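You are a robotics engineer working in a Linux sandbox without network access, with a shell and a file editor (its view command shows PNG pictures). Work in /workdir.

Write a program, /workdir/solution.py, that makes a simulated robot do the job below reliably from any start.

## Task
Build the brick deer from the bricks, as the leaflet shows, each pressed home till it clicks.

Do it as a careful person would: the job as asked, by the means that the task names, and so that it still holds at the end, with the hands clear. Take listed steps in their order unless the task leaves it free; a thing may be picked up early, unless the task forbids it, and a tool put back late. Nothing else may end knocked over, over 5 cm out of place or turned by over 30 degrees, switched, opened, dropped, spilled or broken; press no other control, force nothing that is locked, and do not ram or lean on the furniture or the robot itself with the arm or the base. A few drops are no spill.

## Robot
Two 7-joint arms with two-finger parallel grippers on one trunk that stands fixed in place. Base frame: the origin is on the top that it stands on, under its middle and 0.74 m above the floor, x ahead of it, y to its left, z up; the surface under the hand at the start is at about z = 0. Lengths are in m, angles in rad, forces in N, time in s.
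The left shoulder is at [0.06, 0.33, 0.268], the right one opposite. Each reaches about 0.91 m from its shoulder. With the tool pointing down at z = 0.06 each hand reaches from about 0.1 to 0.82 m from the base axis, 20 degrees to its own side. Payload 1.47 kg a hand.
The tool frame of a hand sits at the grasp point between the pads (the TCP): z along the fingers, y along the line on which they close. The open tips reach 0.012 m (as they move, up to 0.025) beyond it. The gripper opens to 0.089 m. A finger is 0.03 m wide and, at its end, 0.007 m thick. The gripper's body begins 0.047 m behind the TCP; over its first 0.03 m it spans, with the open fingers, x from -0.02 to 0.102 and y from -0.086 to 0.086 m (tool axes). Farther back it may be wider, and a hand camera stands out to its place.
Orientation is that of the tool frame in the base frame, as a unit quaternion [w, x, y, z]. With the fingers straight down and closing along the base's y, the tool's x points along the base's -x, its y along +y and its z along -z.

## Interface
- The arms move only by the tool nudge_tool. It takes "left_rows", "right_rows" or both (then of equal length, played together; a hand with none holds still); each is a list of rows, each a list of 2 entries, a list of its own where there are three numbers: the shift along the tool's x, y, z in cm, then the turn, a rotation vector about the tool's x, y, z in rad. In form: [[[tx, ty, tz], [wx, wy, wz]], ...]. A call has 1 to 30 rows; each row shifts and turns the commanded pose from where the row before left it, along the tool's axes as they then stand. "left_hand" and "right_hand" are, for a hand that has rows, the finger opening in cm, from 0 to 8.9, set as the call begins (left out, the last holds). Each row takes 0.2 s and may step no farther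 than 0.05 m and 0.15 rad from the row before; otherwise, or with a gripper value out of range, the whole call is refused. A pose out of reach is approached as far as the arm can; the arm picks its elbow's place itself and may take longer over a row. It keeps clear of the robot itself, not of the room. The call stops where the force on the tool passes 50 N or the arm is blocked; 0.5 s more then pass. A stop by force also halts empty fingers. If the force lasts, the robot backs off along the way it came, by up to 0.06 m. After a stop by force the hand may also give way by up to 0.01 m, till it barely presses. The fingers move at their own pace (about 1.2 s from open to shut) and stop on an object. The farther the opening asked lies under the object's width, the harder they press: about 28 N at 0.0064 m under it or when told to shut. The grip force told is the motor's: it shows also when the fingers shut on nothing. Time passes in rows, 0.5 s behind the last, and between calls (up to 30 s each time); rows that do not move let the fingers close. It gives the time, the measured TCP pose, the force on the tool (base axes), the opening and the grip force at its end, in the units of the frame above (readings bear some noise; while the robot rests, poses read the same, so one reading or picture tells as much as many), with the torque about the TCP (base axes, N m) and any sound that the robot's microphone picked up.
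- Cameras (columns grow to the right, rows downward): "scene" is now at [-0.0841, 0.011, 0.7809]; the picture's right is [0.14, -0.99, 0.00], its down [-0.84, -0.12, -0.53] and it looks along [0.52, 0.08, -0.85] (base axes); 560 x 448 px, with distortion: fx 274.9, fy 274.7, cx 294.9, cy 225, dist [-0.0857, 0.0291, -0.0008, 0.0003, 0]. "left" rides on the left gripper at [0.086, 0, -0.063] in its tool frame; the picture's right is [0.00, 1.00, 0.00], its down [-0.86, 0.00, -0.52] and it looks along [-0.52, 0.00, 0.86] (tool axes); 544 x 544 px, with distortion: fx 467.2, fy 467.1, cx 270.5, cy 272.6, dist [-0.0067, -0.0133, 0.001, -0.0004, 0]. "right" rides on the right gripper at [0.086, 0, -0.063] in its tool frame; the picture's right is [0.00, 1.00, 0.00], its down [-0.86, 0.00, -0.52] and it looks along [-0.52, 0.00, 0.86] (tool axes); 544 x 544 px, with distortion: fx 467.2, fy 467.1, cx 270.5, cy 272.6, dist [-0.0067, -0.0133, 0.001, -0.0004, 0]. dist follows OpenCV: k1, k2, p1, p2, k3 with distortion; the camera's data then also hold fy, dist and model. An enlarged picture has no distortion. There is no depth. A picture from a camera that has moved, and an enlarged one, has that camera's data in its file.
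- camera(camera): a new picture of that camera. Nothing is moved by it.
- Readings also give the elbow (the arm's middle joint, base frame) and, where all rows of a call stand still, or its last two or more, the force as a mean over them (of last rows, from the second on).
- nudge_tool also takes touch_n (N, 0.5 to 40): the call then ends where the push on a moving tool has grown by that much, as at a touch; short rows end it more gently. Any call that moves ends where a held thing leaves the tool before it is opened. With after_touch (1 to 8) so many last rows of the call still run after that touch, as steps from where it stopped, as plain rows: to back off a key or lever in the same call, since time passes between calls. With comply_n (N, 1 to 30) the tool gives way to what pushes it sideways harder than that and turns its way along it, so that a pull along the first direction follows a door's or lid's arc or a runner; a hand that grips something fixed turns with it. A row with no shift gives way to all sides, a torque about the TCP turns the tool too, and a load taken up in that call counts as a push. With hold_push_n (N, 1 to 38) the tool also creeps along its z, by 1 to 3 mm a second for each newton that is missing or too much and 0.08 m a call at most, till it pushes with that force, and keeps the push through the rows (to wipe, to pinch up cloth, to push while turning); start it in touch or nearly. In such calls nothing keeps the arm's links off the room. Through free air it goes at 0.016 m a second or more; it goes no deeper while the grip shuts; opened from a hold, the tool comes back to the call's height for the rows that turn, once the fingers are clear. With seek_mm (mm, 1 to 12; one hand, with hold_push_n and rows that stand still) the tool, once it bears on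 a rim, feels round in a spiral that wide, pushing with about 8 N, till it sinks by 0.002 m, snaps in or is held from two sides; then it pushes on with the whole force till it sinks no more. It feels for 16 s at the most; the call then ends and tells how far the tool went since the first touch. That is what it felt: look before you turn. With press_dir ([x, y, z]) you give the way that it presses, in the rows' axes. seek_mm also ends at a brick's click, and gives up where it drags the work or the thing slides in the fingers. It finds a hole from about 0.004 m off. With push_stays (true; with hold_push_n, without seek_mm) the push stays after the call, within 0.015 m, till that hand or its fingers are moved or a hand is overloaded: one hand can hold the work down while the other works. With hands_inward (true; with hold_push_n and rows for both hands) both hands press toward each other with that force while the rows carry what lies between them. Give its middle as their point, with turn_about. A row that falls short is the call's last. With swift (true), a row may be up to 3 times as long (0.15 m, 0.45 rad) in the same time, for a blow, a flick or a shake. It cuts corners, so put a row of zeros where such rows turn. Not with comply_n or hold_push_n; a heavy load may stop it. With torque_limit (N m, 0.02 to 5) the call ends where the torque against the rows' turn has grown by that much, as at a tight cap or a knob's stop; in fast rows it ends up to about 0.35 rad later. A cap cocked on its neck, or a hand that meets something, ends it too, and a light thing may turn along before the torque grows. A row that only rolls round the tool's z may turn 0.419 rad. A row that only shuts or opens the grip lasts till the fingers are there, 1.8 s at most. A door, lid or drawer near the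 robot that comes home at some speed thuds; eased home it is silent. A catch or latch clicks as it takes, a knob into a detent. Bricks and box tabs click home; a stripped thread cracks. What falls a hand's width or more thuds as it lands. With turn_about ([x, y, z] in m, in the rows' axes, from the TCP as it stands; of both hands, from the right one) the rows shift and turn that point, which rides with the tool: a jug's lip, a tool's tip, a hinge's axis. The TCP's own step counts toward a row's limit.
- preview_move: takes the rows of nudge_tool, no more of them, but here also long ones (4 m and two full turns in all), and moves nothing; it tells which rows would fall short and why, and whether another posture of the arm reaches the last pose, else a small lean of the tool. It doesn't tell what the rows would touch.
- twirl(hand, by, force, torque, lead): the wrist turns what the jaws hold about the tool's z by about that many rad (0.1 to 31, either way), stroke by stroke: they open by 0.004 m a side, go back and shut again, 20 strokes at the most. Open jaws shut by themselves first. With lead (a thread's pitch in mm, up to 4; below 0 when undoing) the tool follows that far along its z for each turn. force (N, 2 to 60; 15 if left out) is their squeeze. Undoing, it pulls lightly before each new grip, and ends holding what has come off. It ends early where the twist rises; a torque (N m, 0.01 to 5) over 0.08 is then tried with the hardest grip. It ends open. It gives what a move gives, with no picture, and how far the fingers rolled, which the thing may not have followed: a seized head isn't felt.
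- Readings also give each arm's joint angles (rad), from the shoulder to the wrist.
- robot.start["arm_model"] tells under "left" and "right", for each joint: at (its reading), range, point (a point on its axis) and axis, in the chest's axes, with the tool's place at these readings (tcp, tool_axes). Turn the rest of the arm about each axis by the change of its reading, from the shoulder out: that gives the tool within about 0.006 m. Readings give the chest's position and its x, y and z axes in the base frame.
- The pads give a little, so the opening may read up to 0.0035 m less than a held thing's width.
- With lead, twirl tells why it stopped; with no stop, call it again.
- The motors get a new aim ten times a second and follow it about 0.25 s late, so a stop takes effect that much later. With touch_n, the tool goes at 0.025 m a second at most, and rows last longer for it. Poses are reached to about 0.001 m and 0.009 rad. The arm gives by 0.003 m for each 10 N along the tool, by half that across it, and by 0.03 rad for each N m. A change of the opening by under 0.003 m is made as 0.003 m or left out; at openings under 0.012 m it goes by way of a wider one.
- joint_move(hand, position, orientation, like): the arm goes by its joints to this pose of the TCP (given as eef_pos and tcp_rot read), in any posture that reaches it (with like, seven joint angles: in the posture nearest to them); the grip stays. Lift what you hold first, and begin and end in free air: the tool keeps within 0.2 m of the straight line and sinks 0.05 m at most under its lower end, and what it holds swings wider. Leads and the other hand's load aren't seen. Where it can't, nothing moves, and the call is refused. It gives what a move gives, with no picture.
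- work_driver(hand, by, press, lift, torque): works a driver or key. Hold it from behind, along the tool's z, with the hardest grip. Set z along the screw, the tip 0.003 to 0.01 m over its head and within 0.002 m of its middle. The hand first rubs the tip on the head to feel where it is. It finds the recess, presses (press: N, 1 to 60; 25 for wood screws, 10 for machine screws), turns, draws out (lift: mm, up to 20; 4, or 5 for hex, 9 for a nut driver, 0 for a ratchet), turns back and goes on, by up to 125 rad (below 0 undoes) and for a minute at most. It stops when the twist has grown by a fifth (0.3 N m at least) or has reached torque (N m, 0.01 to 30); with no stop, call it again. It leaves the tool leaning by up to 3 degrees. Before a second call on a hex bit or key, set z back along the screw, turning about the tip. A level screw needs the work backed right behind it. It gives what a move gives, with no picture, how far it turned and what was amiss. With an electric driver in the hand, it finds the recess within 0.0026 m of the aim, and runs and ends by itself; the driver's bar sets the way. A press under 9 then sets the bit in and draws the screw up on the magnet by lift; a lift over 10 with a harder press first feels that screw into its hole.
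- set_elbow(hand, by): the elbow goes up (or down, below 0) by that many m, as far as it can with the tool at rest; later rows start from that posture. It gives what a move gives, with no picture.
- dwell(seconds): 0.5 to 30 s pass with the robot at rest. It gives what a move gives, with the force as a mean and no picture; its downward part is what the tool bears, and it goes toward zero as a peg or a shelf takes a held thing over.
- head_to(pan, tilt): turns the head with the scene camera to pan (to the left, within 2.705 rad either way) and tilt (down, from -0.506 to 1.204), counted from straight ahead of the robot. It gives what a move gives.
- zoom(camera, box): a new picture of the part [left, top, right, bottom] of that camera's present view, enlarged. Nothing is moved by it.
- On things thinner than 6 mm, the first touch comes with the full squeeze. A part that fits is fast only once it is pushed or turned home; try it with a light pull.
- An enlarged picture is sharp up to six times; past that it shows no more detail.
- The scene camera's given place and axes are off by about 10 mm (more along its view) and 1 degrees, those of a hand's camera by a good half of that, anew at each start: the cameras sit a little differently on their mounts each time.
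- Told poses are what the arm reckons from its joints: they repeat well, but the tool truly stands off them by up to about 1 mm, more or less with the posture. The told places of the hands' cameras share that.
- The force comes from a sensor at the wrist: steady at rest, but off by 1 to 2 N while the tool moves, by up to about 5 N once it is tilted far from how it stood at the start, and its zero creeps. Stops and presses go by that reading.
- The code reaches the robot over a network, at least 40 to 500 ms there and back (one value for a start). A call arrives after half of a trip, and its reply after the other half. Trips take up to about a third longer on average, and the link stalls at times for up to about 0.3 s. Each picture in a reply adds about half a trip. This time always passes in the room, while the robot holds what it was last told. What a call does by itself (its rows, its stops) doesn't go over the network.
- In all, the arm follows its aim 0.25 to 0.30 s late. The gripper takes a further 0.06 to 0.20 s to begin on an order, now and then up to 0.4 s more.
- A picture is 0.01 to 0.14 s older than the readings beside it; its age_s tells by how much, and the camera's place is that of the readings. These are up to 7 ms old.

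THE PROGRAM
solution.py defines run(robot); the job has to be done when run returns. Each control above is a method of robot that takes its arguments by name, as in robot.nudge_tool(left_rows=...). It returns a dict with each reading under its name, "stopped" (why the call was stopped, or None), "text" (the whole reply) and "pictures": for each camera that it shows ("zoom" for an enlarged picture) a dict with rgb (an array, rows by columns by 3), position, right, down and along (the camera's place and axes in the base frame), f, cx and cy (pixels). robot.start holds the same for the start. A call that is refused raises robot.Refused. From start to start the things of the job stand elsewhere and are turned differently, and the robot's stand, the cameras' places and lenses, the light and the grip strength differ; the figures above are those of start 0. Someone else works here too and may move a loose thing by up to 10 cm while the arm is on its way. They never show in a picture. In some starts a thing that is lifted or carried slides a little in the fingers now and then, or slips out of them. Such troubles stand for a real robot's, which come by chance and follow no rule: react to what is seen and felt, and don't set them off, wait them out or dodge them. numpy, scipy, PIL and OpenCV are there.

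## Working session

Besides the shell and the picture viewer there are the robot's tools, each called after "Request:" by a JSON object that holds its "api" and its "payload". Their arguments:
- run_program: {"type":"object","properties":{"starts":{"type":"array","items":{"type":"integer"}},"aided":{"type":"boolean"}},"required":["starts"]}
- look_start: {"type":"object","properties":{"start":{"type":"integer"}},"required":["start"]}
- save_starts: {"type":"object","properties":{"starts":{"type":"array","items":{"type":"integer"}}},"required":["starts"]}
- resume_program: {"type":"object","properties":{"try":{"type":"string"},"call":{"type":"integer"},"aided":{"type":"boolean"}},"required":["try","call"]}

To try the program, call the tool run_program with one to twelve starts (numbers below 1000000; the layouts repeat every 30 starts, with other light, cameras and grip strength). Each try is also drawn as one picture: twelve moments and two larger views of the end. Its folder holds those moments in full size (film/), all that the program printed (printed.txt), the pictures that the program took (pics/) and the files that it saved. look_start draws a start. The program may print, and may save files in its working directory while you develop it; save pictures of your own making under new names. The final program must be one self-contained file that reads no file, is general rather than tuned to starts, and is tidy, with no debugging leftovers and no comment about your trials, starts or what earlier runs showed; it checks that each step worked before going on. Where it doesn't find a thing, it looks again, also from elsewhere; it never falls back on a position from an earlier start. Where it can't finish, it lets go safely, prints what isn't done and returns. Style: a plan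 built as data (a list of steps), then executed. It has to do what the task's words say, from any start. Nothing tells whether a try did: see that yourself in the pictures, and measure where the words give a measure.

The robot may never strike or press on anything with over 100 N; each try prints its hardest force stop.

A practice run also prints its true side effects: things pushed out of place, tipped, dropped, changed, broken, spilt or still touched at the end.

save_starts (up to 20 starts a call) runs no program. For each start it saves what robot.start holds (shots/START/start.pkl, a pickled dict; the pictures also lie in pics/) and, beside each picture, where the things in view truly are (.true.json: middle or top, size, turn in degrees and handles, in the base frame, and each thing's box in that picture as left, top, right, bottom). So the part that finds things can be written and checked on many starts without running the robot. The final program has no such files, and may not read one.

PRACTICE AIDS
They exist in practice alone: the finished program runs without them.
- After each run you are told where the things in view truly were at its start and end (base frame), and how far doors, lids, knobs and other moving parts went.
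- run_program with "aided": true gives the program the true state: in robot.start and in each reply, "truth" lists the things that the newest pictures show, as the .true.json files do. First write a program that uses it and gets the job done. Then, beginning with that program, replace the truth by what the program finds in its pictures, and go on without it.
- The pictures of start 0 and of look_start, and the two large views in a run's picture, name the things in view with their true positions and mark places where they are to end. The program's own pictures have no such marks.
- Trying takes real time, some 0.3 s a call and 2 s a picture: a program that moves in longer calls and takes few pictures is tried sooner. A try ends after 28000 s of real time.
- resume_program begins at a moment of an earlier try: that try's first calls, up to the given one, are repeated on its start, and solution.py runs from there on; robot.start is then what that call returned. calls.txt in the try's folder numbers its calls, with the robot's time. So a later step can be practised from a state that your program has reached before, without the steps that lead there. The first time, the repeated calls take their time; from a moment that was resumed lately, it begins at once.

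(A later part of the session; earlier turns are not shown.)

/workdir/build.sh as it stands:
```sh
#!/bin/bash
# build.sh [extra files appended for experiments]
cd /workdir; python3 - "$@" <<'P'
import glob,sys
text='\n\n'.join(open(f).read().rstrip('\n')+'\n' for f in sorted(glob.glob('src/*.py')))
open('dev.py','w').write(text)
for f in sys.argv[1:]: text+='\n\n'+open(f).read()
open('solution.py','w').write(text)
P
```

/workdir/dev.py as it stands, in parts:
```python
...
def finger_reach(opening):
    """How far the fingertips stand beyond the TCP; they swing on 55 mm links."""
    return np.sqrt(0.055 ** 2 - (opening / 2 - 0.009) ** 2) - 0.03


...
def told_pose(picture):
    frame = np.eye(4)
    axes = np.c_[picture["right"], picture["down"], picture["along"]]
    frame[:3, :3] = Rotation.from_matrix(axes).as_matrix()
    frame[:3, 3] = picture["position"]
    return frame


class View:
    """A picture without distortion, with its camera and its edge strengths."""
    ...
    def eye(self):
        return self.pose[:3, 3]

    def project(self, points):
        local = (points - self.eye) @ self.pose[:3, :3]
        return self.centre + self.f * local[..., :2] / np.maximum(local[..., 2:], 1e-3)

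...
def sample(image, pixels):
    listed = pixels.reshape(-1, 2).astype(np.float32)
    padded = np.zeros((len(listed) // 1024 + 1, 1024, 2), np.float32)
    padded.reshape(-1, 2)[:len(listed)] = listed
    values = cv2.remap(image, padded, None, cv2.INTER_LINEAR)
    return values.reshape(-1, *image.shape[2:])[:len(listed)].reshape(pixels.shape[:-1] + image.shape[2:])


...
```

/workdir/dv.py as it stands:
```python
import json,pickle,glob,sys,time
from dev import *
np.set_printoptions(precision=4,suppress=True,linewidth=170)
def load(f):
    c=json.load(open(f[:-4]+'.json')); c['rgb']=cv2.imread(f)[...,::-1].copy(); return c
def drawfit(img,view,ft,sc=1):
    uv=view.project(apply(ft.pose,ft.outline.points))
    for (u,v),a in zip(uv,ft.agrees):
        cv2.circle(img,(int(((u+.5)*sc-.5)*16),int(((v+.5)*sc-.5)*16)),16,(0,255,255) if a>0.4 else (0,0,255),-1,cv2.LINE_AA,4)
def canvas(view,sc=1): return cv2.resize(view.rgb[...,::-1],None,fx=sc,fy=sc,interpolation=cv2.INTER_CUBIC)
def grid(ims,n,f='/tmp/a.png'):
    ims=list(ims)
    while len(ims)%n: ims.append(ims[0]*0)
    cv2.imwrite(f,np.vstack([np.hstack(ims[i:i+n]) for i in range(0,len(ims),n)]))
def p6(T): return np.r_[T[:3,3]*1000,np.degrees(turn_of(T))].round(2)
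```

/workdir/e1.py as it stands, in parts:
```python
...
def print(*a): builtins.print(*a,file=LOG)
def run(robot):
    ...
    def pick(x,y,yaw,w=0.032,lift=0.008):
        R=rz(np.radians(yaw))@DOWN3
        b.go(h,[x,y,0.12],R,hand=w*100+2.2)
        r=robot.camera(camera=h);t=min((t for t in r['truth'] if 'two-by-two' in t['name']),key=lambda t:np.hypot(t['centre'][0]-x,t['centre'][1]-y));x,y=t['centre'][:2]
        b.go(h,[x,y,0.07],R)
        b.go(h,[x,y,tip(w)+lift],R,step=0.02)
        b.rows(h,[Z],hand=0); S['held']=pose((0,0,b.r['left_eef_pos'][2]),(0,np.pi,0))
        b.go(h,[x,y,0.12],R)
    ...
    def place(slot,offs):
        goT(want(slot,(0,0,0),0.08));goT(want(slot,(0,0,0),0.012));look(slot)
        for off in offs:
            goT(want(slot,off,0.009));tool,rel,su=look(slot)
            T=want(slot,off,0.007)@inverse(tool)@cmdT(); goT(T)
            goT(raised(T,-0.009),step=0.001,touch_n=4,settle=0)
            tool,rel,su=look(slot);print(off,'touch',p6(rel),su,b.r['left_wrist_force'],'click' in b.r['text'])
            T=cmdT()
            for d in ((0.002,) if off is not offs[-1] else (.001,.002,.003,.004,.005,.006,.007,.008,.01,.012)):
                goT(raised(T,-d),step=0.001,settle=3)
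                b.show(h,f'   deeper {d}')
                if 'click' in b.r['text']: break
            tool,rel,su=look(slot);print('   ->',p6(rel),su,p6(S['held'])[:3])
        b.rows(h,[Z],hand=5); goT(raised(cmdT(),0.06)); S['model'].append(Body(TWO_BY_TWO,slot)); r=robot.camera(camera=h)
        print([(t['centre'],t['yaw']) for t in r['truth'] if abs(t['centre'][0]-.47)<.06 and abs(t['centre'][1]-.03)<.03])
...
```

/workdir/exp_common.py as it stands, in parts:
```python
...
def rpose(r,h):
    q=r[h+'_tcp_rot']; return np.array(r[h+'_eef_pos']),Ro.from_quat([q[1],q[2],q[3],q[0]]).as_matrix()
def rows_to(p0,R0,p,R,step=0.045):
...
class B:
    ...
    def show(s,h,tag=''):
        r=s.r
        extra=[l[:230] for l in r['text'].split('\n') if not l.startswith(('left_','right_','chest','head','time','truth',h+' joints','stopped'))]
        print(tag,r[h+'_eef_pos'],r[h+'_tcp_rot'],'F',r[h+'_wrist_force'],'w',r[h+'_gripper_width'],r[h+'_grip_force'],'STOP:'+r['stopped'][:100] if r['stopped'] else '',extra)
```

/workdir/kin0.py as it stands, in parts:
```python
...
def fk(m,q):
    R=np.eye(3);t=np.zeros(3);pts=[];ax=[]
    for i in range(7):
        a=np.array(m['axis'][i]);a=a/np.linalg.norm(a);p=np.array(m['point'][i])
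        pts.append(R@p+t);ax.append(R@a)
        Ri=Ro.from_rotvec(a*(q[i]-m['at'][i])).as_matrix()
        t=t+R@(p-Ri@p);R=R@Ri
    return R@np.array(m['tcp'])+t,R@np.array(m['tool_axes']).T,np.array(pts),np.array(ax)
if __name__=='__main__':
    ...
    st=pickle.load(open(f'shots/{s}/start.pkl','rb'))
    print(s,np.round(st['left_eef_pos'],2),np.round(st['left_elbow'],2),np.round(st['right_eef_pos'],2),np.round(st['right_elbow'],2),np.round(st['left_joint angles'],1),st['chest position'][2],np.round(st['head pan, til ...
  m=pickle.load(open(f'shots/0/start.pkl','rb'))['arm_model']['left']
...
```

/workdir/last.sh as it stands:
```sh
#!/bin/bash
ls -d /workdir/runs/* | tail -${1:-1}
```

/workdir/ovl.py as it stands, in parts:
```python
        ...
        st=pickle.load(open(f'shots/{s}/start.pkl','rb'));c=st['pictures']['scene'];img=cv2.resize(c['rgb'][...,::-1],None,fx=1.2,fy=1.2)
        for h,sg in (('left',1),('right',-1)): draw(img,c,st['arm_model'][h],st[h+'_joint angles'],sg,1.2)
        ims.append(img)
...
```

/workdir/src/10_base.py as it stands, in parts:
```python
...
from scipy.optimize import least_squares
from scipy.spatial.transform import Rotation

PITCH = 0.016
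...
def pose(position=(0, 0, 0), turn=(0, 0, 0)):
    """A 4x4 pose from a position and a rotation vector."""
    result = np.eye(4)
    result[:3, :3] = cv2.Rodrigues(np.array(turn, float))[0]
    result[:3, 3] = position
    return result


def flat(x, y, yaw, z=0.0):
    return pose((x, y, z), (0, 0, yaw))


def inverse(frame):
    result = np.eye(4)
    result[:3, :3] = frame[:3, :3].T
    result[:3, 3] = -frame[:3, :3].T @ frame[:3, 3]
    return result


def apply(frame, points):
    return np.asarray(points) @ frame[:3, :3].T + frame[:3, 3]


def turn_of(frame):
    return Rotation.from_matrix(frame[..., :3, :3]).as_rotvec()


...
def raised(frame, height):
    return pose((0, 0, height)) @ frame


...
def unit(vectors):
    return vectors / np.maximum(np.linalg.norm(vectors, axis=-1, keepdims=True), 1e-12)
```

Request:
{"api": "run_program", "payload": {"starts": [0], "aided": true}}

```text
start 0: the program ran to its end; ended at 141 s after 94 calls; force stops 0; side effects: none; picture: runs/011_start0/film.png
truly, at the start (base frame, m): green base plate middle [0.468, 0.031, 0.005], turned 8.0 degrees; black two-by-two brick middle [0.276, 0.102, 0.012], turned -90.0 degrees; black two-by-two brick middle [0.648, 0.003, 0.012], turned 15.0 degrees; brown two-by-two brick middle [0.197, 0.099, 0.012], turned -179.0 degrees; brown two-by-two brick middle [0.838, -0.197, 0.012], turned 128.0 degrees; brown two-by-six brick middle [0.212, -0.011, 0.012], turned 40.0 degrees; white two-by-two sloped brick middle [0.635, 0.242, 0.012], turned -117.0 degrees; white two-by-two brick middle [0.675, -0.059, 0.012], turned -5.0 degrees; brown two-by-two brick middle [0.614, -0.115, 0.012], turned -20.0 degrees; brown two-by-three brick middle [0.757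, -0.084, 0.012], turned -57.0 degrees; brown two-by-four building plate middle [0.5, -0.116, 0.005], turned -19.0 degrees; beige one-by-two brick middle [0.735, -0.012, 0.012], turned -51.0 degrees; beige one-by-two brick middle [0.455, 0.172, 0.012], turned 44.0 degrees; beige one-by-four building plate middle [0.403, -0.161, 0.005], turned 116.0 degrees; beige one-by-four building plate middle [0.743, 0.126, 0.005], turned -24.0 degrees; leaflet middle [0.434, -0.35, 0.133], turned 178.0 degrees
truly, at the end (base frame, m): green base plate middle [0.47, 0.035, 0.005], turned 7.0 degrees; black two-by-two brick middle [0.439, 0.031, 0.018], turned -83.0 degrees; black two-by-two brick middle [0.648, 0.003, 0.012], turned 15.0 degrees; brown two-by-two brick middle [0.162, 0.158, 0.012], turned 160.0 degrees; brown two-by-two brick middle [0.838, -0.197, 0.012], turned 128.0 degrees; brown two-by-six brick middle [0.212, -0.011, 0.012], turned 40.0 degrees; white two-by-two brick middle [0.675, -0.059, 0.012], turned -5.0 degrees; brown two-by-two brick middle [0.614, -0.115, 0.012], turned -20.0 degrees; brown two-by-three brick middle [0.757, -0.084, 0.012], turned -57.0 degrees; brown two-by-four building plate middle [0.5, -0.116, 0.005], turned -19.0 degrees; beige one-by-two brick middle [0.735, -0.012, 0.012], turned -51.0 degrees; beige one-by-two brick middle [0.455, 0.172, 0.012], turned 44.0 degrees; beige one-by-four building plate middle [0.403, -0.161, 0.005], turned 116.0 degrees; beige one-by-four building plate middle [0.743, 0.126, 0.005], turned -24.0 degrees; leaflet middle [0.434, -0.35, 0.133], turned 178.0 degrees
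```

```bash
cd /workdir; cut -c1-210 $(./last.sh)/log.txt
```

```text
(0.0015, 0, 0) touch [ 2.04  0.3   3.64 -0.04 -0.26  0.15] (0.63, 0.79) [-0.1, -0.1, 0.5] False
   deeper 0.002 [0.4379, 0.0263, 0.0435] [-0.002, -0.071, 0.997, 0.0] F [-1.3, 0.8, 4.8] w 0.0317 27.5  []
   -> [ 2.08  0.15  3.62  0.   -0.15  0.14] (0.64, 0.8) [-0.82  0.46 33.12]
(0.001, 0, 0) touch [ 0.69  0.02  2.77 -0.08  0.22 -0.06] (0.62, 0.8) [0.0, 0.2, 0.3] False
   deeper 0.002 [0.4378, 0.0255, 0.0425] [-0.004, -0.071, 0.997, -0.002] F [0.7, -0.8, 3.3] w 0.0317 27.5  []
   -> [ 0.69  0.03  2.74 -0.23  0.09 -0.04] (0.63, 0.8) [-0.81  0.47 33.1 ]
(0, 0.001, 0) touch [ 0.67  0.04  2.75 -0.03 -0.19 -0.05] (0.61, 0.79) [-0.2, 0.2, -0.1] False
   deeper 0.002 [0.4377, 0.026, 0.0427] [-0.001, -0.075, 0.997, -0.001] F [-1.2, 1.1, 4.7] w 0.0317 28.4  []
   -> [ 0.67  0.04  2.73 -0.04 -0.17 -0.03] (0.6, 0.78) [-0.78  0.48 33.09]
(0.0005, 0, 0) touch [ 0.65  0.03  2.7  -0.03 -0.17 -0.04] (0.6, 0.78) [-0.2, 0.3, 0.3] False
   deeper 0.002 [0.4389, 0.0255, 0.0426] [-0.004, -0.076, 0.997, -0.001] F [-0.5, 0.9, 4.2] w 0.0317 27.6  []
   -> [ 0.64  0.02  2.7  -0.08  0.21 -0.03] (0.6, 0.79) [-0.76  0.47 33.06]
(0, 0, 0) touch [ 0.62  0.04  2.78 -0.02 -0.33  0.  ] (0.59, 0.8) [0.2, -0.1, 0.1] False
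   deeper 0.001 [0.4376, 0.0254, 0.0426] [0.0, -0.076, 0.997, -0.001] F [-0.8, 0.4, 2.8] w 0.0317 27.9  []
   deeper 0.002 [0.4378, 0.0252, 0.0426] [0.0, -0.076, 0.997, -0.001] F [-1.3, 0.7, 5.0] w 0.0317 28.0  []
   deeper 0.003 [0.4382, 0.0251, 0.0425] [0.0, -0.076, 0.997, -0.001] F [-2.1, 1.0, 6.3] w 0.0317 28.0  []
   deeper 0.004 [0.4382, 0.0251, 0.0425] [0.0, -0.076, 0.997, -0.001] F [-2.0, 1.0, 6.4] w 0.0317 27.6  []
   deeper 0.005 [0.4384, 0.0249, 0.0423] [0.001, -0.076, 0.997, -0.001] F [-1.5, 1.9, 8.7] w 0.0317 27.9  []
   deeper 0.006 [0.439, 0.0245, 0.0394] [0.001, -0.075, 0.997, -0.002] F [-3.2, 1.8, 14.0] w 0.0317 28.4  ['heard: click']
   -> [ 0.72  0.02 -0.49 -0.18 -0.34 -0.01] (0.65, 0.82) [-0.76  0.52 33.01]
[([0.471, 0.029, 0.005], 9.0), ([0.439, 0.024, 0.018], -81.0)]
(-0.001, 0, 0) touch [ 2.22  0.18 -2.81  0.06 -0.28 -0.27] (0.13, 0.58) [0.2, -0.1, -0.1] False
   deeper 0.002 [0.435, 0.0222, 0.0574] [0.009, -0.073, 0.997, 0.002] F [0.0, -0.1, 0.0] w 0.0 20.5  []
   -> [ 3.3   0.23 -4.12  0.01 -0.13 -0.23] (0.11, 0.6) [-7.03  1.9  35.73]
(0, 0, 0.05) touch [ 1.66  0.77 -1.72 -0.2   0.16  2.8 ] (0.08, 0.65) [0.2, 0.0, 0.0] False
   deeper 0.002 [0.431, 0.0217, 0.0576] [0.007, -0.099, 0.995, 0.0] F [0.1, -0.1, 0.2] w 0.0 20.4  []
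   -> [ 2.11  1.37 -2.04 -0.2   0.17  2.72] (0.14, 0.68) [-10.23   2.66  34.02]
(0, 0, 0) touch [-0.39 -1.11 -1.78 -0.18  0.32 -0.26] (0.1, 0.67) [0.1, 0.0, 0.0] False
   deeper 0.001 [0.4284, 0.0192, 0.0566] [0.01, -0.072, 0.997, 0.001] F [0.1, 0.1, 0.2] w 0.0 20.8  []
   deeper 0.002 [0.4284, 0.0192, 0.0556] [0.01, -0.073, 0.997, 0.001] F [0.4, -0.2, 0.2] w 0.0 20.9  []
   deeper 0.003 [0.4285, 0.0194, 0.0545] [0.01, -0.073, 0.997, 0.001] F [0.4, 0.0, 0.1] w 0.0 20.8  []
   deeper 0.004 [0.4286, 0.0193, 0.0541] [0.01, -0.073, 0.997, 0.0] F [0.0, -0.3, 1.5] w 0.0 20.7  []
   deeper 0.005 [0.4286, 0.0193, 0.054] [0.01, -0.073, 0.997, 0.0] F [-0.3, 0.1, 3.0] w 0.0 20.5  []
   deeper 0.006 [0.4286, 0.0193, 0.054] [0.01, -0.072, 0.997, -0.001] F [-0.7, -0.8, 4.5] w 0.0 20.6  []
   deeper 0.007 [0.4289, 0.0191, 0.054] [0.01, -0.072, 0.997, -0.001] F [-1.7, 0.1, 7.0] w 0.0 19.8  []
   deeper 0.008 [0.429, 0.0191, 0.0541] [0.01, -0.072, 0.997, -0.001] F [-2.4, 0.8, 9.1] w 0.0 20.3  []
   deeper 0.01 [0.4303, 0.0182, 0.0535] [0.013, -0.074, 0.997, 0.001] F [-4.9, 3.0, 20.9] w 0.0 20.0  []
   deeper 0.012 [0.4302, 0.0183, 0.0533] [0.015, -0.074, 0.997, -0.002] F [-5.2, 3.4, 33.8] w 0.0 20.1  []
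   -> [-0.01 -0.98 -6.07 -0.55 -0.56 -0.17] (0.09, 0.66) [-10.26   3.2   34.07]
[([0.47, 0.035, 0.005], 7.0), ([0.439, 0.031, 0.018], -83.0)]
```

```bash
cd /workdir
d=runs/011_start0; ls $d/pics/*left.png; sed -n 50,60p $d/calls.txt; python3 -c "
import cv2,numpy as np,glob,json
f=sorted(glob.glob('$d/pics/*left.png'))[1:]
for x in f: print(json.load(open(x[:-4]+'.json'))['position'])
cv2.imwrite('/tmp/a.png',np.hstack([cv2.resize(cv2.imread(x),None,fx=.6,fy=.6) for x in f]))
"
```

```text
runs/011_start0/pics/000_left.png
runs/011_start0/pics/002_left.png
runs/011_start0/pics/064_left.png
runs/011_start0/pics/066_left.png
runs/011_start0/pics/116_left.png
50 71.9 s nudge_tool
51 73.6 s nudge_tool
52 73.9 s camera
53 76.5 s nudge_tool
54 76.9 s camera
55 78.7 s nudge_tool
56 80.4 s nudge_tool
57 82.4 s nudge_tool
58 84.1 s nudge_tool
59 86.6 s nudge_tool
60 88.2 s nudge_tool
[0.1899, 0.1017, 0.1829]
[0.3516, 0.0121, 0.1545]
[0.111, 0.0966, 0.1834]
[0.3398, 0.0074, 0.1567]
```

View /tmp/a.png

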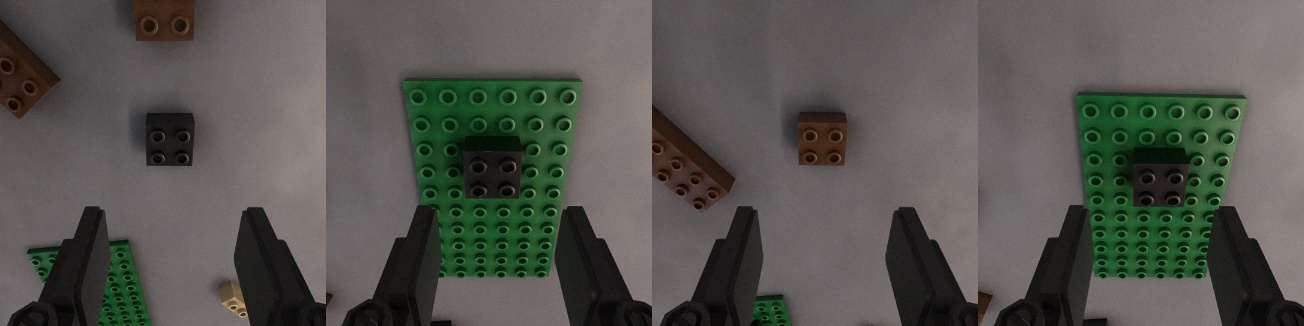

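```bash
cd /workdir; cat > src/40_arms.py <<'E'
# ---------------------------------------------------------------- the arms

# Balls that cover an upright arm: link, then x, y (towards the other arm) and z from the shoulder, and radius.
LINK_BALLS = np.array([
    (0, 0, 0, -0.265, 0.06), (0, 0, 0, -0.2, 0.05), (0, 0, 0, -0.14, 0.05), (0, 0, 0, -0.07, 0.05),
    (0, 0, 0, 0, 0.055), (1, 0, 0.075, 0, 0.052), (1, 0, 0.08, 0.06, 0.048), (1, 0, 0.075, 0.135, 0.05),
    (1, 0, 0, 0.135, 0.052), (1, 0, 0, 0.19, 0.048), (2, 0.02, 0, 0.245, 0.05), (2, 0.0525, 0, 0.293, 0.052),
    (3, 0.0525, -0.072, 0.293, 0.048), (3, 0.015, -0.072, 0.345, 0.045), (3, -0.025, -0.07, 0.4, 0.047),
    (3, -0.025, 0, 0.41, 0.045), (3, -0.025, 0, 0.47, 0.042), (4, -0.025, -0.005, 0.52, 0.042),
    (4, -0.025, -0.045, 0.575, 0.038), (4, -0.025, -0.055, 0.6355, 0.04), (5, -0.025, 0, 0.6355, 0.043),
    (5, -0.065, 0, 0.635, 0.043), (5, -0.101, 0, 0.63, 0.045), (5, -0.101, 0, 0.69, 0.042)])
TRUNK_BALLS = slice(0, 10)
OUTER_BALLS = slice(19, None)
SWIVELS = (0.0, -0.35, 0.35, -0.7, 0.7, -1.1, 1.1)


def hand_balls(opening):
    """Balls (x, y, z, radius in the tool frame) that cover the gripper, its fingers and its camera."""
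    half, tip = opening / 2, finger_reach(opening)
    balls = [(0, 0, -0.14, 0.042), (0.086, 0, -0.066, 0.022), (0.07, 0, -0.095, 0.016), (0.05, 0, -0.125, 0.016)]
    for side in (-1, 1):
        balls += [(0, side * 0.018, -0.1, 0.04), (0, side * 0.02, -0.066, 0.024),
                  (0, side * (half + 0.022), tip - 0.07, 0.022), (0, side * (half + 0.014), tip - 0.048, 0.016),
                  (0, side * (half + 0.008), tip - 0.03, 0.008), (0, side * (half + 0.007), tip - 0.019, 0.007)]
        balls += [(x, side * (half + 0.004), tip - back, 0.004)
                  for x in (-0.011, -0.004, 0.004, 0.011) for back in (0.004, 0.012, 0.022)]
    return np.array(balls)


def solid_balls(body):
    """Balls that fill a brick."""
    radius = min(body.solid.size.min(), PITCH) / 2
    spans = [np.linspace(low + radius, high - radius, int(round((high - low) / PITCH + 0.1)) or 1)
             for low, high in zip(body.solid.low, body.solid.high)]
    centres = apply(body.pose, list(itertools.product(*spans)))
    return np.c_[centres, np.full(len(centres), radius + 0.003)]


class Arm:
    """Kinematics of one arm, for many postures at once, and what is known of its state."""

    def __init__(self, name, start):
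        model, chest = start["arm_model"][name], np.array(start["chest position"])
        self.name = name
        self.side = 1 if name == "left" else -1
        self.axes, self.points = unit(np.array(model["axis"])), np.array(model["point"]) + chest
        upright = self.frames(-np.array([model["at"]]))[0]
        self.axes = np.einsum("nij,nj->ni", upright[:, :3, :3], self.axes)
        self.points = np.einsum("nij,nj->ni", upright[:, :3, :3], self.points) + upright[:, :3, 3]
        tool = pose(np.array(model["tcp"]) + chest)
        tool[:3, :3] = Rotation.from_matrix(np.transpose(model["tool_axes"])).as_matrix()
        self.tip = upright[-1] @ tool
        self.shoulder = self.points[0]
        self.limits = np.array(model["range"]) + np.outer((0.08, 0.08, 0.08, 0.05, 0.08, 0.08, 0.15), (1, -1))
        self.limits[3, 0] = 0.56
        self.mount = inverse(tool) @ told_pose(start["pictures"][name])
        self.correction = np.eye(4)
        self.calibrated = False
        self.held = None
        self.read(start)
        self.aim = self.tool

    def read(self, reply):
        w, x, y, z = reply[self.name + "_tcp_rot"]
        self.tool = pose(reply[self.name + "_eef_pos"], Rotation.from_quat((x, y, z, w)).as_rotvec())
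        self.joints = np.array(reply[self.name + "_joint angles"])
        self.opening = float(np.clip(reply[self.name + "_gripper_width"], 0, 0.089))
        self.force = np.array(reply[self.name + "_wrist_force"])

    def frames(self, joints):
        result = np.zeros((len(joints), 7, 4, 4))
        result[..., 3, 3] = 1
        skew = np.cross(np.eye(3)[None], self.axes[:, None])
        sine, cosine = np.sin(joints)[..., None, None], np.cos(joints)[..., None, None]
        result[..., :3, :3] = np.eye(3) + sine * skew + (1 - cosine) * (skew @ skew)
        result[..., :3, 3] = self.points - np.einsum("nkij,kj->nki", result[..., :3, :3], self.points)
        for i in range(1, 7):
            result[:, i] = result[:, i - 1] @ result[:, i]
        return result

    def tools(self, joints):
        return self.frames(joints)[:, -1] @ self.tip

    def converge(self, joints, goals, rounds, keep_swivel=False):
        """Steps towards the goals with the least joint motion, as the robot does; also tells which arrived."""
        for count in range(rounds + 1):
            frames = self.frames(joints)
            tools = frames[:, -1] @ self.tip
            twist = goals[:, :3, :3] @ tools[:, :3, :3].transpose(0, 2, 1)
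            error = np.c_[goals[:, :3, 3] - tools[:, :3, 3], 0.3 * turn_of(twist)]
            remaining = np.abs(error).max(1)
            if count == rounds or remaining.max() < 1e-5:
                break
            axes = np.einsum("nkij,kj->nki", frames[..., :3, :3], self.axes)
            points = np.einsum("nkij,kj->nki", frames[..., :3, :3], self.points) + frames[..., :3, 3]
            rates = np.concatenate([np.cross(axes, tools[:, None, :3, 3] - points), 0.3 * axes], 2)
            if keep_swivel:
                rates[:, 2] = 0
            damping = (1e-6 + 0.02 * np.minimum(remaining, 0.1))[:, None, None] * np.eye(6)
            step = (rates @ np.linalg.solve(rates.transpose(0, 2, 1) @ rates + damping, error[..., None]))[..., 0]
            joints = joints + step * np.minimum(1, 0.5 / np.maximum(np.abs(step).max(1, keepdims=True), 1e-9))
            joints[:, :6] = np.clip(joints[:, :6], *self.limits[:6].T)
        return joints, (remaining < 3e-4) & (np.abs(joints[:, 6]) < self.limits[6, 1])

    def postures(self, goals, swivels=SWIVELS):
        """Elbow-up postures that reach the goals, and the goal that each belongs to."""
        goals = np.array(goals).reshape(-1, 4, 4)
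        wrists = goals[:, :3, 3] - 0.247 * goals[:, :3, 2] - self.shoulder
        which = np.repeat(np.flatnonzero(np.linalg.norm(wrists, axis=1) < 0.725), len(swivels))
        if not len(which):
            return np.zeros((0, 7)), which
        joints = np.tile((0.0, 0.1, 0.0, 1.9, 0.0, 1.0, 0.0), (len(which), 1))
        joints[:, 2] = np.resize(swivels, len(which))
        joints[:, 0] = np.arctan2(wrists[which, 1], wrists[which, 0]) * self.axes[0, 2] - joints[:, 2]
        rest = self.tools(joints)[:, :3, :3].transpose(0, 2, 1) @ goals[which, :3, :3]
        joints[:, 6] = np.arctan2(rest[:, 1, 0] - rest[:, 0, 1], rest[:, 0, 0] + rest[:, 1, 1]) * self.axes[6, 2]
        joints, _ = self.converge(joints, goals[which], 22, True)
        joints[:, 6] = (joints[:, 6] + np.pi) % (2 * np.pi) - np.pi
        joints, arrived = self.converge(joints, goals[which], 0, True)
        return joints[arrived], which[arrived]

    def balls(self, joints, opening, held=None):
        """Centres (postures x balls x 3) and radii of the balls that cover the arm and what it holds."""
        frames = self.frames(joints)
        links = frames[:, LINK_BALLS[:, 0].astype(int)]
        upright = self.shoulder + LINK_BALLS[:, 1:4] * (1, -self.side, 1)
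        arm = np.einsum("nkij,kj->nki", links[..., :3, :3], upright) + links[..., :3, 3]
        local = hand_balls(opening) if held is None else np.vstack([hand_balls(opening), solid_balls(held)])
        tools = frames[:, -1] @ self.tip
        hand = local[:, :3] @ tools[:, :3, :3].transpose(0, 2, 1) + tools[:, None, :3, 3]
        return np.concatenate([arm, hand], 1), np.r_[LINK_BALLS[:, 4], local[:, 3]]

    def effort(self, first, second):
        return np.linalg.norm((second - first) * (1.5, 1.5, 1, 1, 0.6, 0.6, 0.4), axis=-1)


# ---------------------------------------------------------------- keeping clear of things

Box = namedtuple("Box", "pose half margin")

POST_BOXES = [Box(pose((0, 0, 0.03)), (0.046, 0.046, 0.03), 0.006),
              Box(pose((0, 0, 0.107)), (0.092, 0.024, 0.018), 0.008)]
POST_BALLS = np.array([(0.01 - 0.17 * t, 0, 0.1 + 0.6 * t, 0.035) for t in np.linspace(0, 1, 16)]
                      + [(-0.13, 0, 0.8, 0.14)])
ROOM_LOW, ROOM_HIGH = np.array((-0.36, -0.85, -1.0)), np.array((1.1, 0.85, 0.95))
TRAVEL_CLEARANCE = 0.008


def box_around(body, margin=0.001):
    low, high = body.solid.hull.min(0), body.solid.hull.max(0)
    return Box(body.pose @ pose((low + high) / 2), (high - low) / 2, margin)


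def box_distance(box, points):
    beyond = np.abs(apply(inverse(box.pose), points)) - box.half
    return np.linalg.norm(np.maximum(beyond, 0), axis=-1) + np.minimum(beyond.max(-1), 0) - box.margin


class Space:
    """What one arm has to keep clear of, with a given opening and load."""

    def __init__(self, arm, boxes, balls, opening, held=None):
        self.arm, self.opening, self.held = arm, opening, held
        self.boxes, self.balls = boxes + POST_BOXES, np.vstack([balls, POST_BALLS])

    def clearance(self, joints):
        """The least distance from anything, up to 5 cm, for each posture."""
        centres, radii = self.arm.balls(joints, self.opening, self.held)
        trunk, outer = centres[:, TRUNK_BALLS], centres[:, OUTER_BALLS]
        own = np.linalg.norm(outer[:, :, None] - trunk[:, None], axis=3) - radii[OUTER_BALLS, None] - radii[TRUNK_BALLS]
        centres, radii = centres[:, 5:], radii[5:]
        room = np.minimum(centres - ROOM_LOW, ROOM_HIGH - centres).min(2)
        room = np.minimum(room, centres[..., 2] + np.where(radii < 0.012, 0.004, -0.004)) - radii
        points, sizes, room = centres.reshape(-1, 3), np.tile(radii, len(joints)), np.minimum(room, 0.05).ravel()
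        for box in self.boxes:
            span = np.linalg.norm(box.half) + box.margin + 0.11
            near = np.flatnonzero(((points - box.pose[:3, 3]) ** 2).sum(1) < span ** 2)
            room[near] = np.minimum(room[near], box_distance(box, points[near]) - sizes[near])
        balls = self.balls[:, :3]
        apart = np.sqrt(np.maximum((points ** 2).sum(1)[:, None] + (balls ** 2).sum(1) - 2 * points @ balls.T, 0))
        room = np.minimum(room, (apart - self.balls[:, 3]).min(1) - sizes)
        return np.minimum(room.reshape(len(joints), -1).min(1), own.min((1, 2)) - 0.015)

    def rise(self, joints, height):
        """Moves the tools straight up: the postures at the top and the least clearance on the way."""
        starts, room = self.arm.tools(joints), self.clearance(joints)
        for part in np.linspace(0, 1, int(height / 0.015) + 2)[1:]:
            going = np.flatnonzero(room > 0)
            if not len(going):
                break
            joints = joints.copy()
            joints[going], arrived = self.arm.converge(joints[going], raised(starts[going], part * height), 4)
            room[going] = np.where(arrived, np.minimum(room[going], self.clearance(joints[going])), -1)
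        return joints, room

    def joins(self, first, second):
        """Whether a straight move of the joints is clear; from a tight spot it must not get any tighter."""
        steps = int(np.abs((second - first) * (1.5, 1.5, 1, 1, 0.6, 0.6, 0.3)).max() / 0.03) + 3
        path = np.linspace(first, second, steps)
        wanted = min(TRAVEL_CLEARANCE, self.clearance(path[[0, -1]]).min() - 0.001)
        return self.clearance(path[2::5]).min() > wanted and self.clearance(path).min() > wanted

    def route(self, first, last, attempt=0):
        """Postures to go through from one posture to another, or None."""
        if self.joins(first, last):
            return [last]
        ends = np.array([first, last])
        nodes = [ends]
        for height in (0.04, 0.1, 0.2, 0.3):
            tools = raised(self.arm.tools(ends), height)
            nodes += [self.arm.converge(ends, tools, 12)[0], self.arm.converge(ends, tools, 12, True)[0]]
        chance = np.random.default_rng(attempt)
        blend = first + chance.random((260, 1)) * (last - first)
        spread = chance.normal(size=(260, 7)) * chance.uniform(0.1, 0.7 + 0.2 * attempt, (260, 1))
        nodes = np.clip(np.vstack(nodes + [blend + spread * (1, 1, 0.7, 1, 0.5, 1, 1)]), *self.arm.limits.T)
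        usable = (self.clearance(nodes) > TRAVEL_CLEARANCE + 0.003) & (self.arm.tools(nodes)[:, 2, 2] < -0.3)
        nodes = np.vstack([ends, nodes[2:][usable[2:]]])
        costs = self.arm.effort(nodes[:, None], nodes[None]) + 0.4
        costs[0, 1] = costs[1, 0] = 0
        checked = set()
        for _ in range(250):
            before = dijkstra(costs, indices=0, return_predecessors=True)[1]
            chain = [1]
            while before[chain[0]] >= 0:
                chain.insert(0, before[chain[0]])
            if chain[0] != 0:
                break
            for a, b in zip(chain, chain[1:]):
                if (a, b) not in checked and not self.joins(nodes[a], nodes[b]):
                    costs[a, b] = costs[b, a] = 0
                    break
                checked.add((a, b))
            else:
                return list(nodes[chain[1:]])
        return None
E
sed -i 's/^from scipy.spatial.transform import Rotation/from scipy.sparse.csgraph import dijkstra\nfrom scipy.spatial.transform import Rotation/' src/10_base.py
./build.sh
cat >> dv.py <<'E'
NAMES={'black two-by-two brick':'black 2x2','brown two-by-two brick':'brown 2x2','white two-by-two brick':'white 2x2','white two-by-two sloped brick':'white slope','brown two-by-three brick':'brown 2x3','brown two-by-six brick':'brown 2x6','brown two-by-four building plate':'brown 2x4 plate','beige one-by-two brick':'beige 1x2','beige one-by-four building plate':'beige 1x4 plate','green base plate':'base'}
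def truth(s):
    th={}
    for k in [s]+[int(d.split('/')[1]) for d in glob.glob('shots/*') if int(d.split('/')[1])%30==s%30]:
      for f in glob.glob(f'shots/{k}/pics/*.true.json'):
        for t in json.load(open(f))['things']:
            if not any(n==t['name'] and np.hypot(c[0]-t['centre'][0],c[1]-t['centre'][1])<.025 for n,c in th): th[(t['name'],tuple(t['centre']))]=t
    return [(NAMES.get(t['name'],t['name']),flat(t['centre'][0],t['centre'][1],np.radians(t['yaw']))) for t in th.values()]
def start(s): return pickle.load(open(f'shots/{s}/start.pkl','rb'))
E
cat > t3.py <<'E'
from dv import *
st=start(0);a=Arm('left',st)
print(p6(a.tools(a.joints[None])[0]),p6(a.tool),p6(a.mount))
t=time.time();G=[flat(.5,.1,y,.03)@pose(turn=(0,np.pi,0)) for y in np.arange(12)*.52]
q,w=a.postures(G);print(len(q),time.time()-t);print(q[w==0])
v=View(load('runs/006_start0/pics/002_right.png'))
L=flat(.434,-.35,np.radians(178))
lean=np.arcsin(.265/.297)
sheet=L@pose((0,-.0965,0),(lean,0,0))
u,w=np.meshgrid(np.arange(-.23,.23,.0005),np.arange(.32,-.02,-.0005))
P=apply(sheet,np.stack([u,w,0*u],-1))
img=sample(v.rgb,v.project(P))[...,::-1].reshape(*u.shape,3).copy()
for x in np.arange(-.2,.21,.05): cv2.putText(img,f'{x:.2f}',(int((x+.23)*2000)-15,12),0,.4,(0,0,255));cv2.line(img,(int((x+.23)*2000),0),(int((x+.23)*2000),680),(0,0,255))
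for y in np.arange(0,.31,.05): cv2.putText(img,f'{y:.2f}',(0,int((.32-y)*2000)),0,.4,(0,0,255));cv2.line(img,(0,int((.32-y)*2000)),(920,int((.32-y)*2000)),(0,0,255))
cv2.imwrite('/tmp/a.png',img)
E
python3 t3.py
```

```text
[375.27 268.99 309.74   0.28 179.97  -0.05] [375.5  269.5  309.2    0.18 180.     0.  ] [ 86.32  -0.51 -62.47 -24.42 -24.46  87.56]
78 0.005721330642700195
[[ 0.4814  0.4063  0.      2.139  -0.0002  0.5964 -2.66  ]
 [ 0.8304  0.433  -0.35    2.1331  0.2522  0.614  -2.8387]
 [ 0.1324  0.4329  0.35    2.1332 -0.2525  0.614  -2.4813]
 [-0.2061  0.5293  0.7     2.1132 -0.5423  0.682  -2.2814]
 [-0.5411  0.8082  1.1     2.0679 -0.9603  0.9051 -2.0236]]
```

View /tmp/a.png

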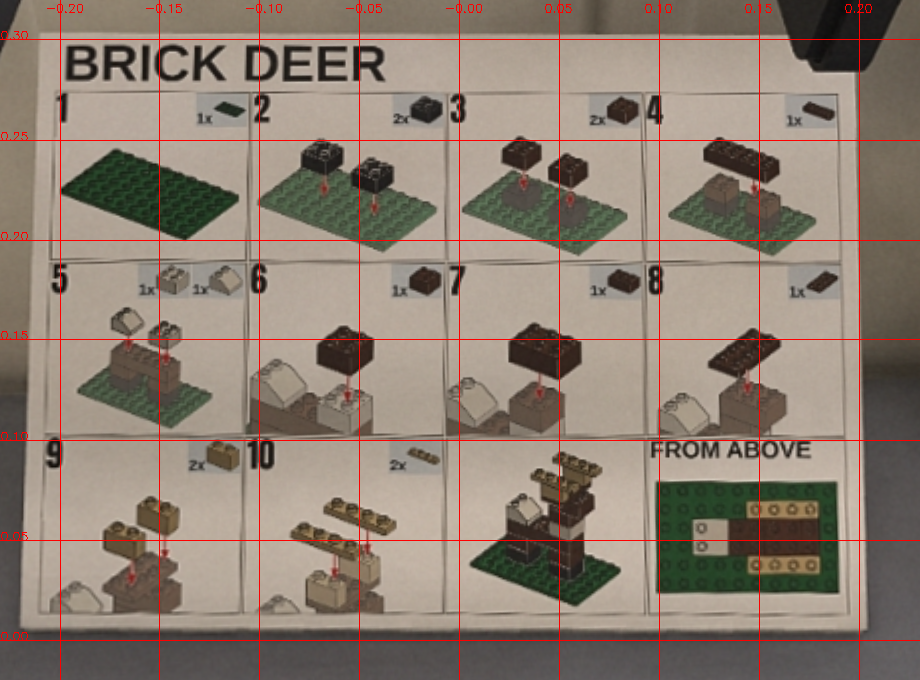

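```bash
cd /workdir && ls && cat build.sh last.sh && wc -l src/*.py
```

```text
build.sh
dev.py
dv.py
e1.py
exp_common.py
kin0.py
last.sh
mont.py
ovl.py
pics
runs
shots
solution.py
src
start0
t1.py
t2.py
t3.py
tab.py
tri.py
#!/bin/bash
# build.sh [extra files appended for experiments]
cd /workdir; python3 - "$@" <<'P'
import glob,sys
text='\n\n'.join(open(f).read().rstrip('\n')+'\n' for f in sorted(glob.glob('src/*.py')))
open('dev.py','w').write(text)
for f in sys.argv[1:]: text+='\n\n'+open(f).read()
open('solution.py','w').write(text)
P
#!/bin/bash
ls -d /workdir/runs/* | tail -${1:-1}
   66 src/10_base.py
  126 src/20_solids.py
  141 src/30_vision.py
  235 src/40_arms.py
  568 total
```

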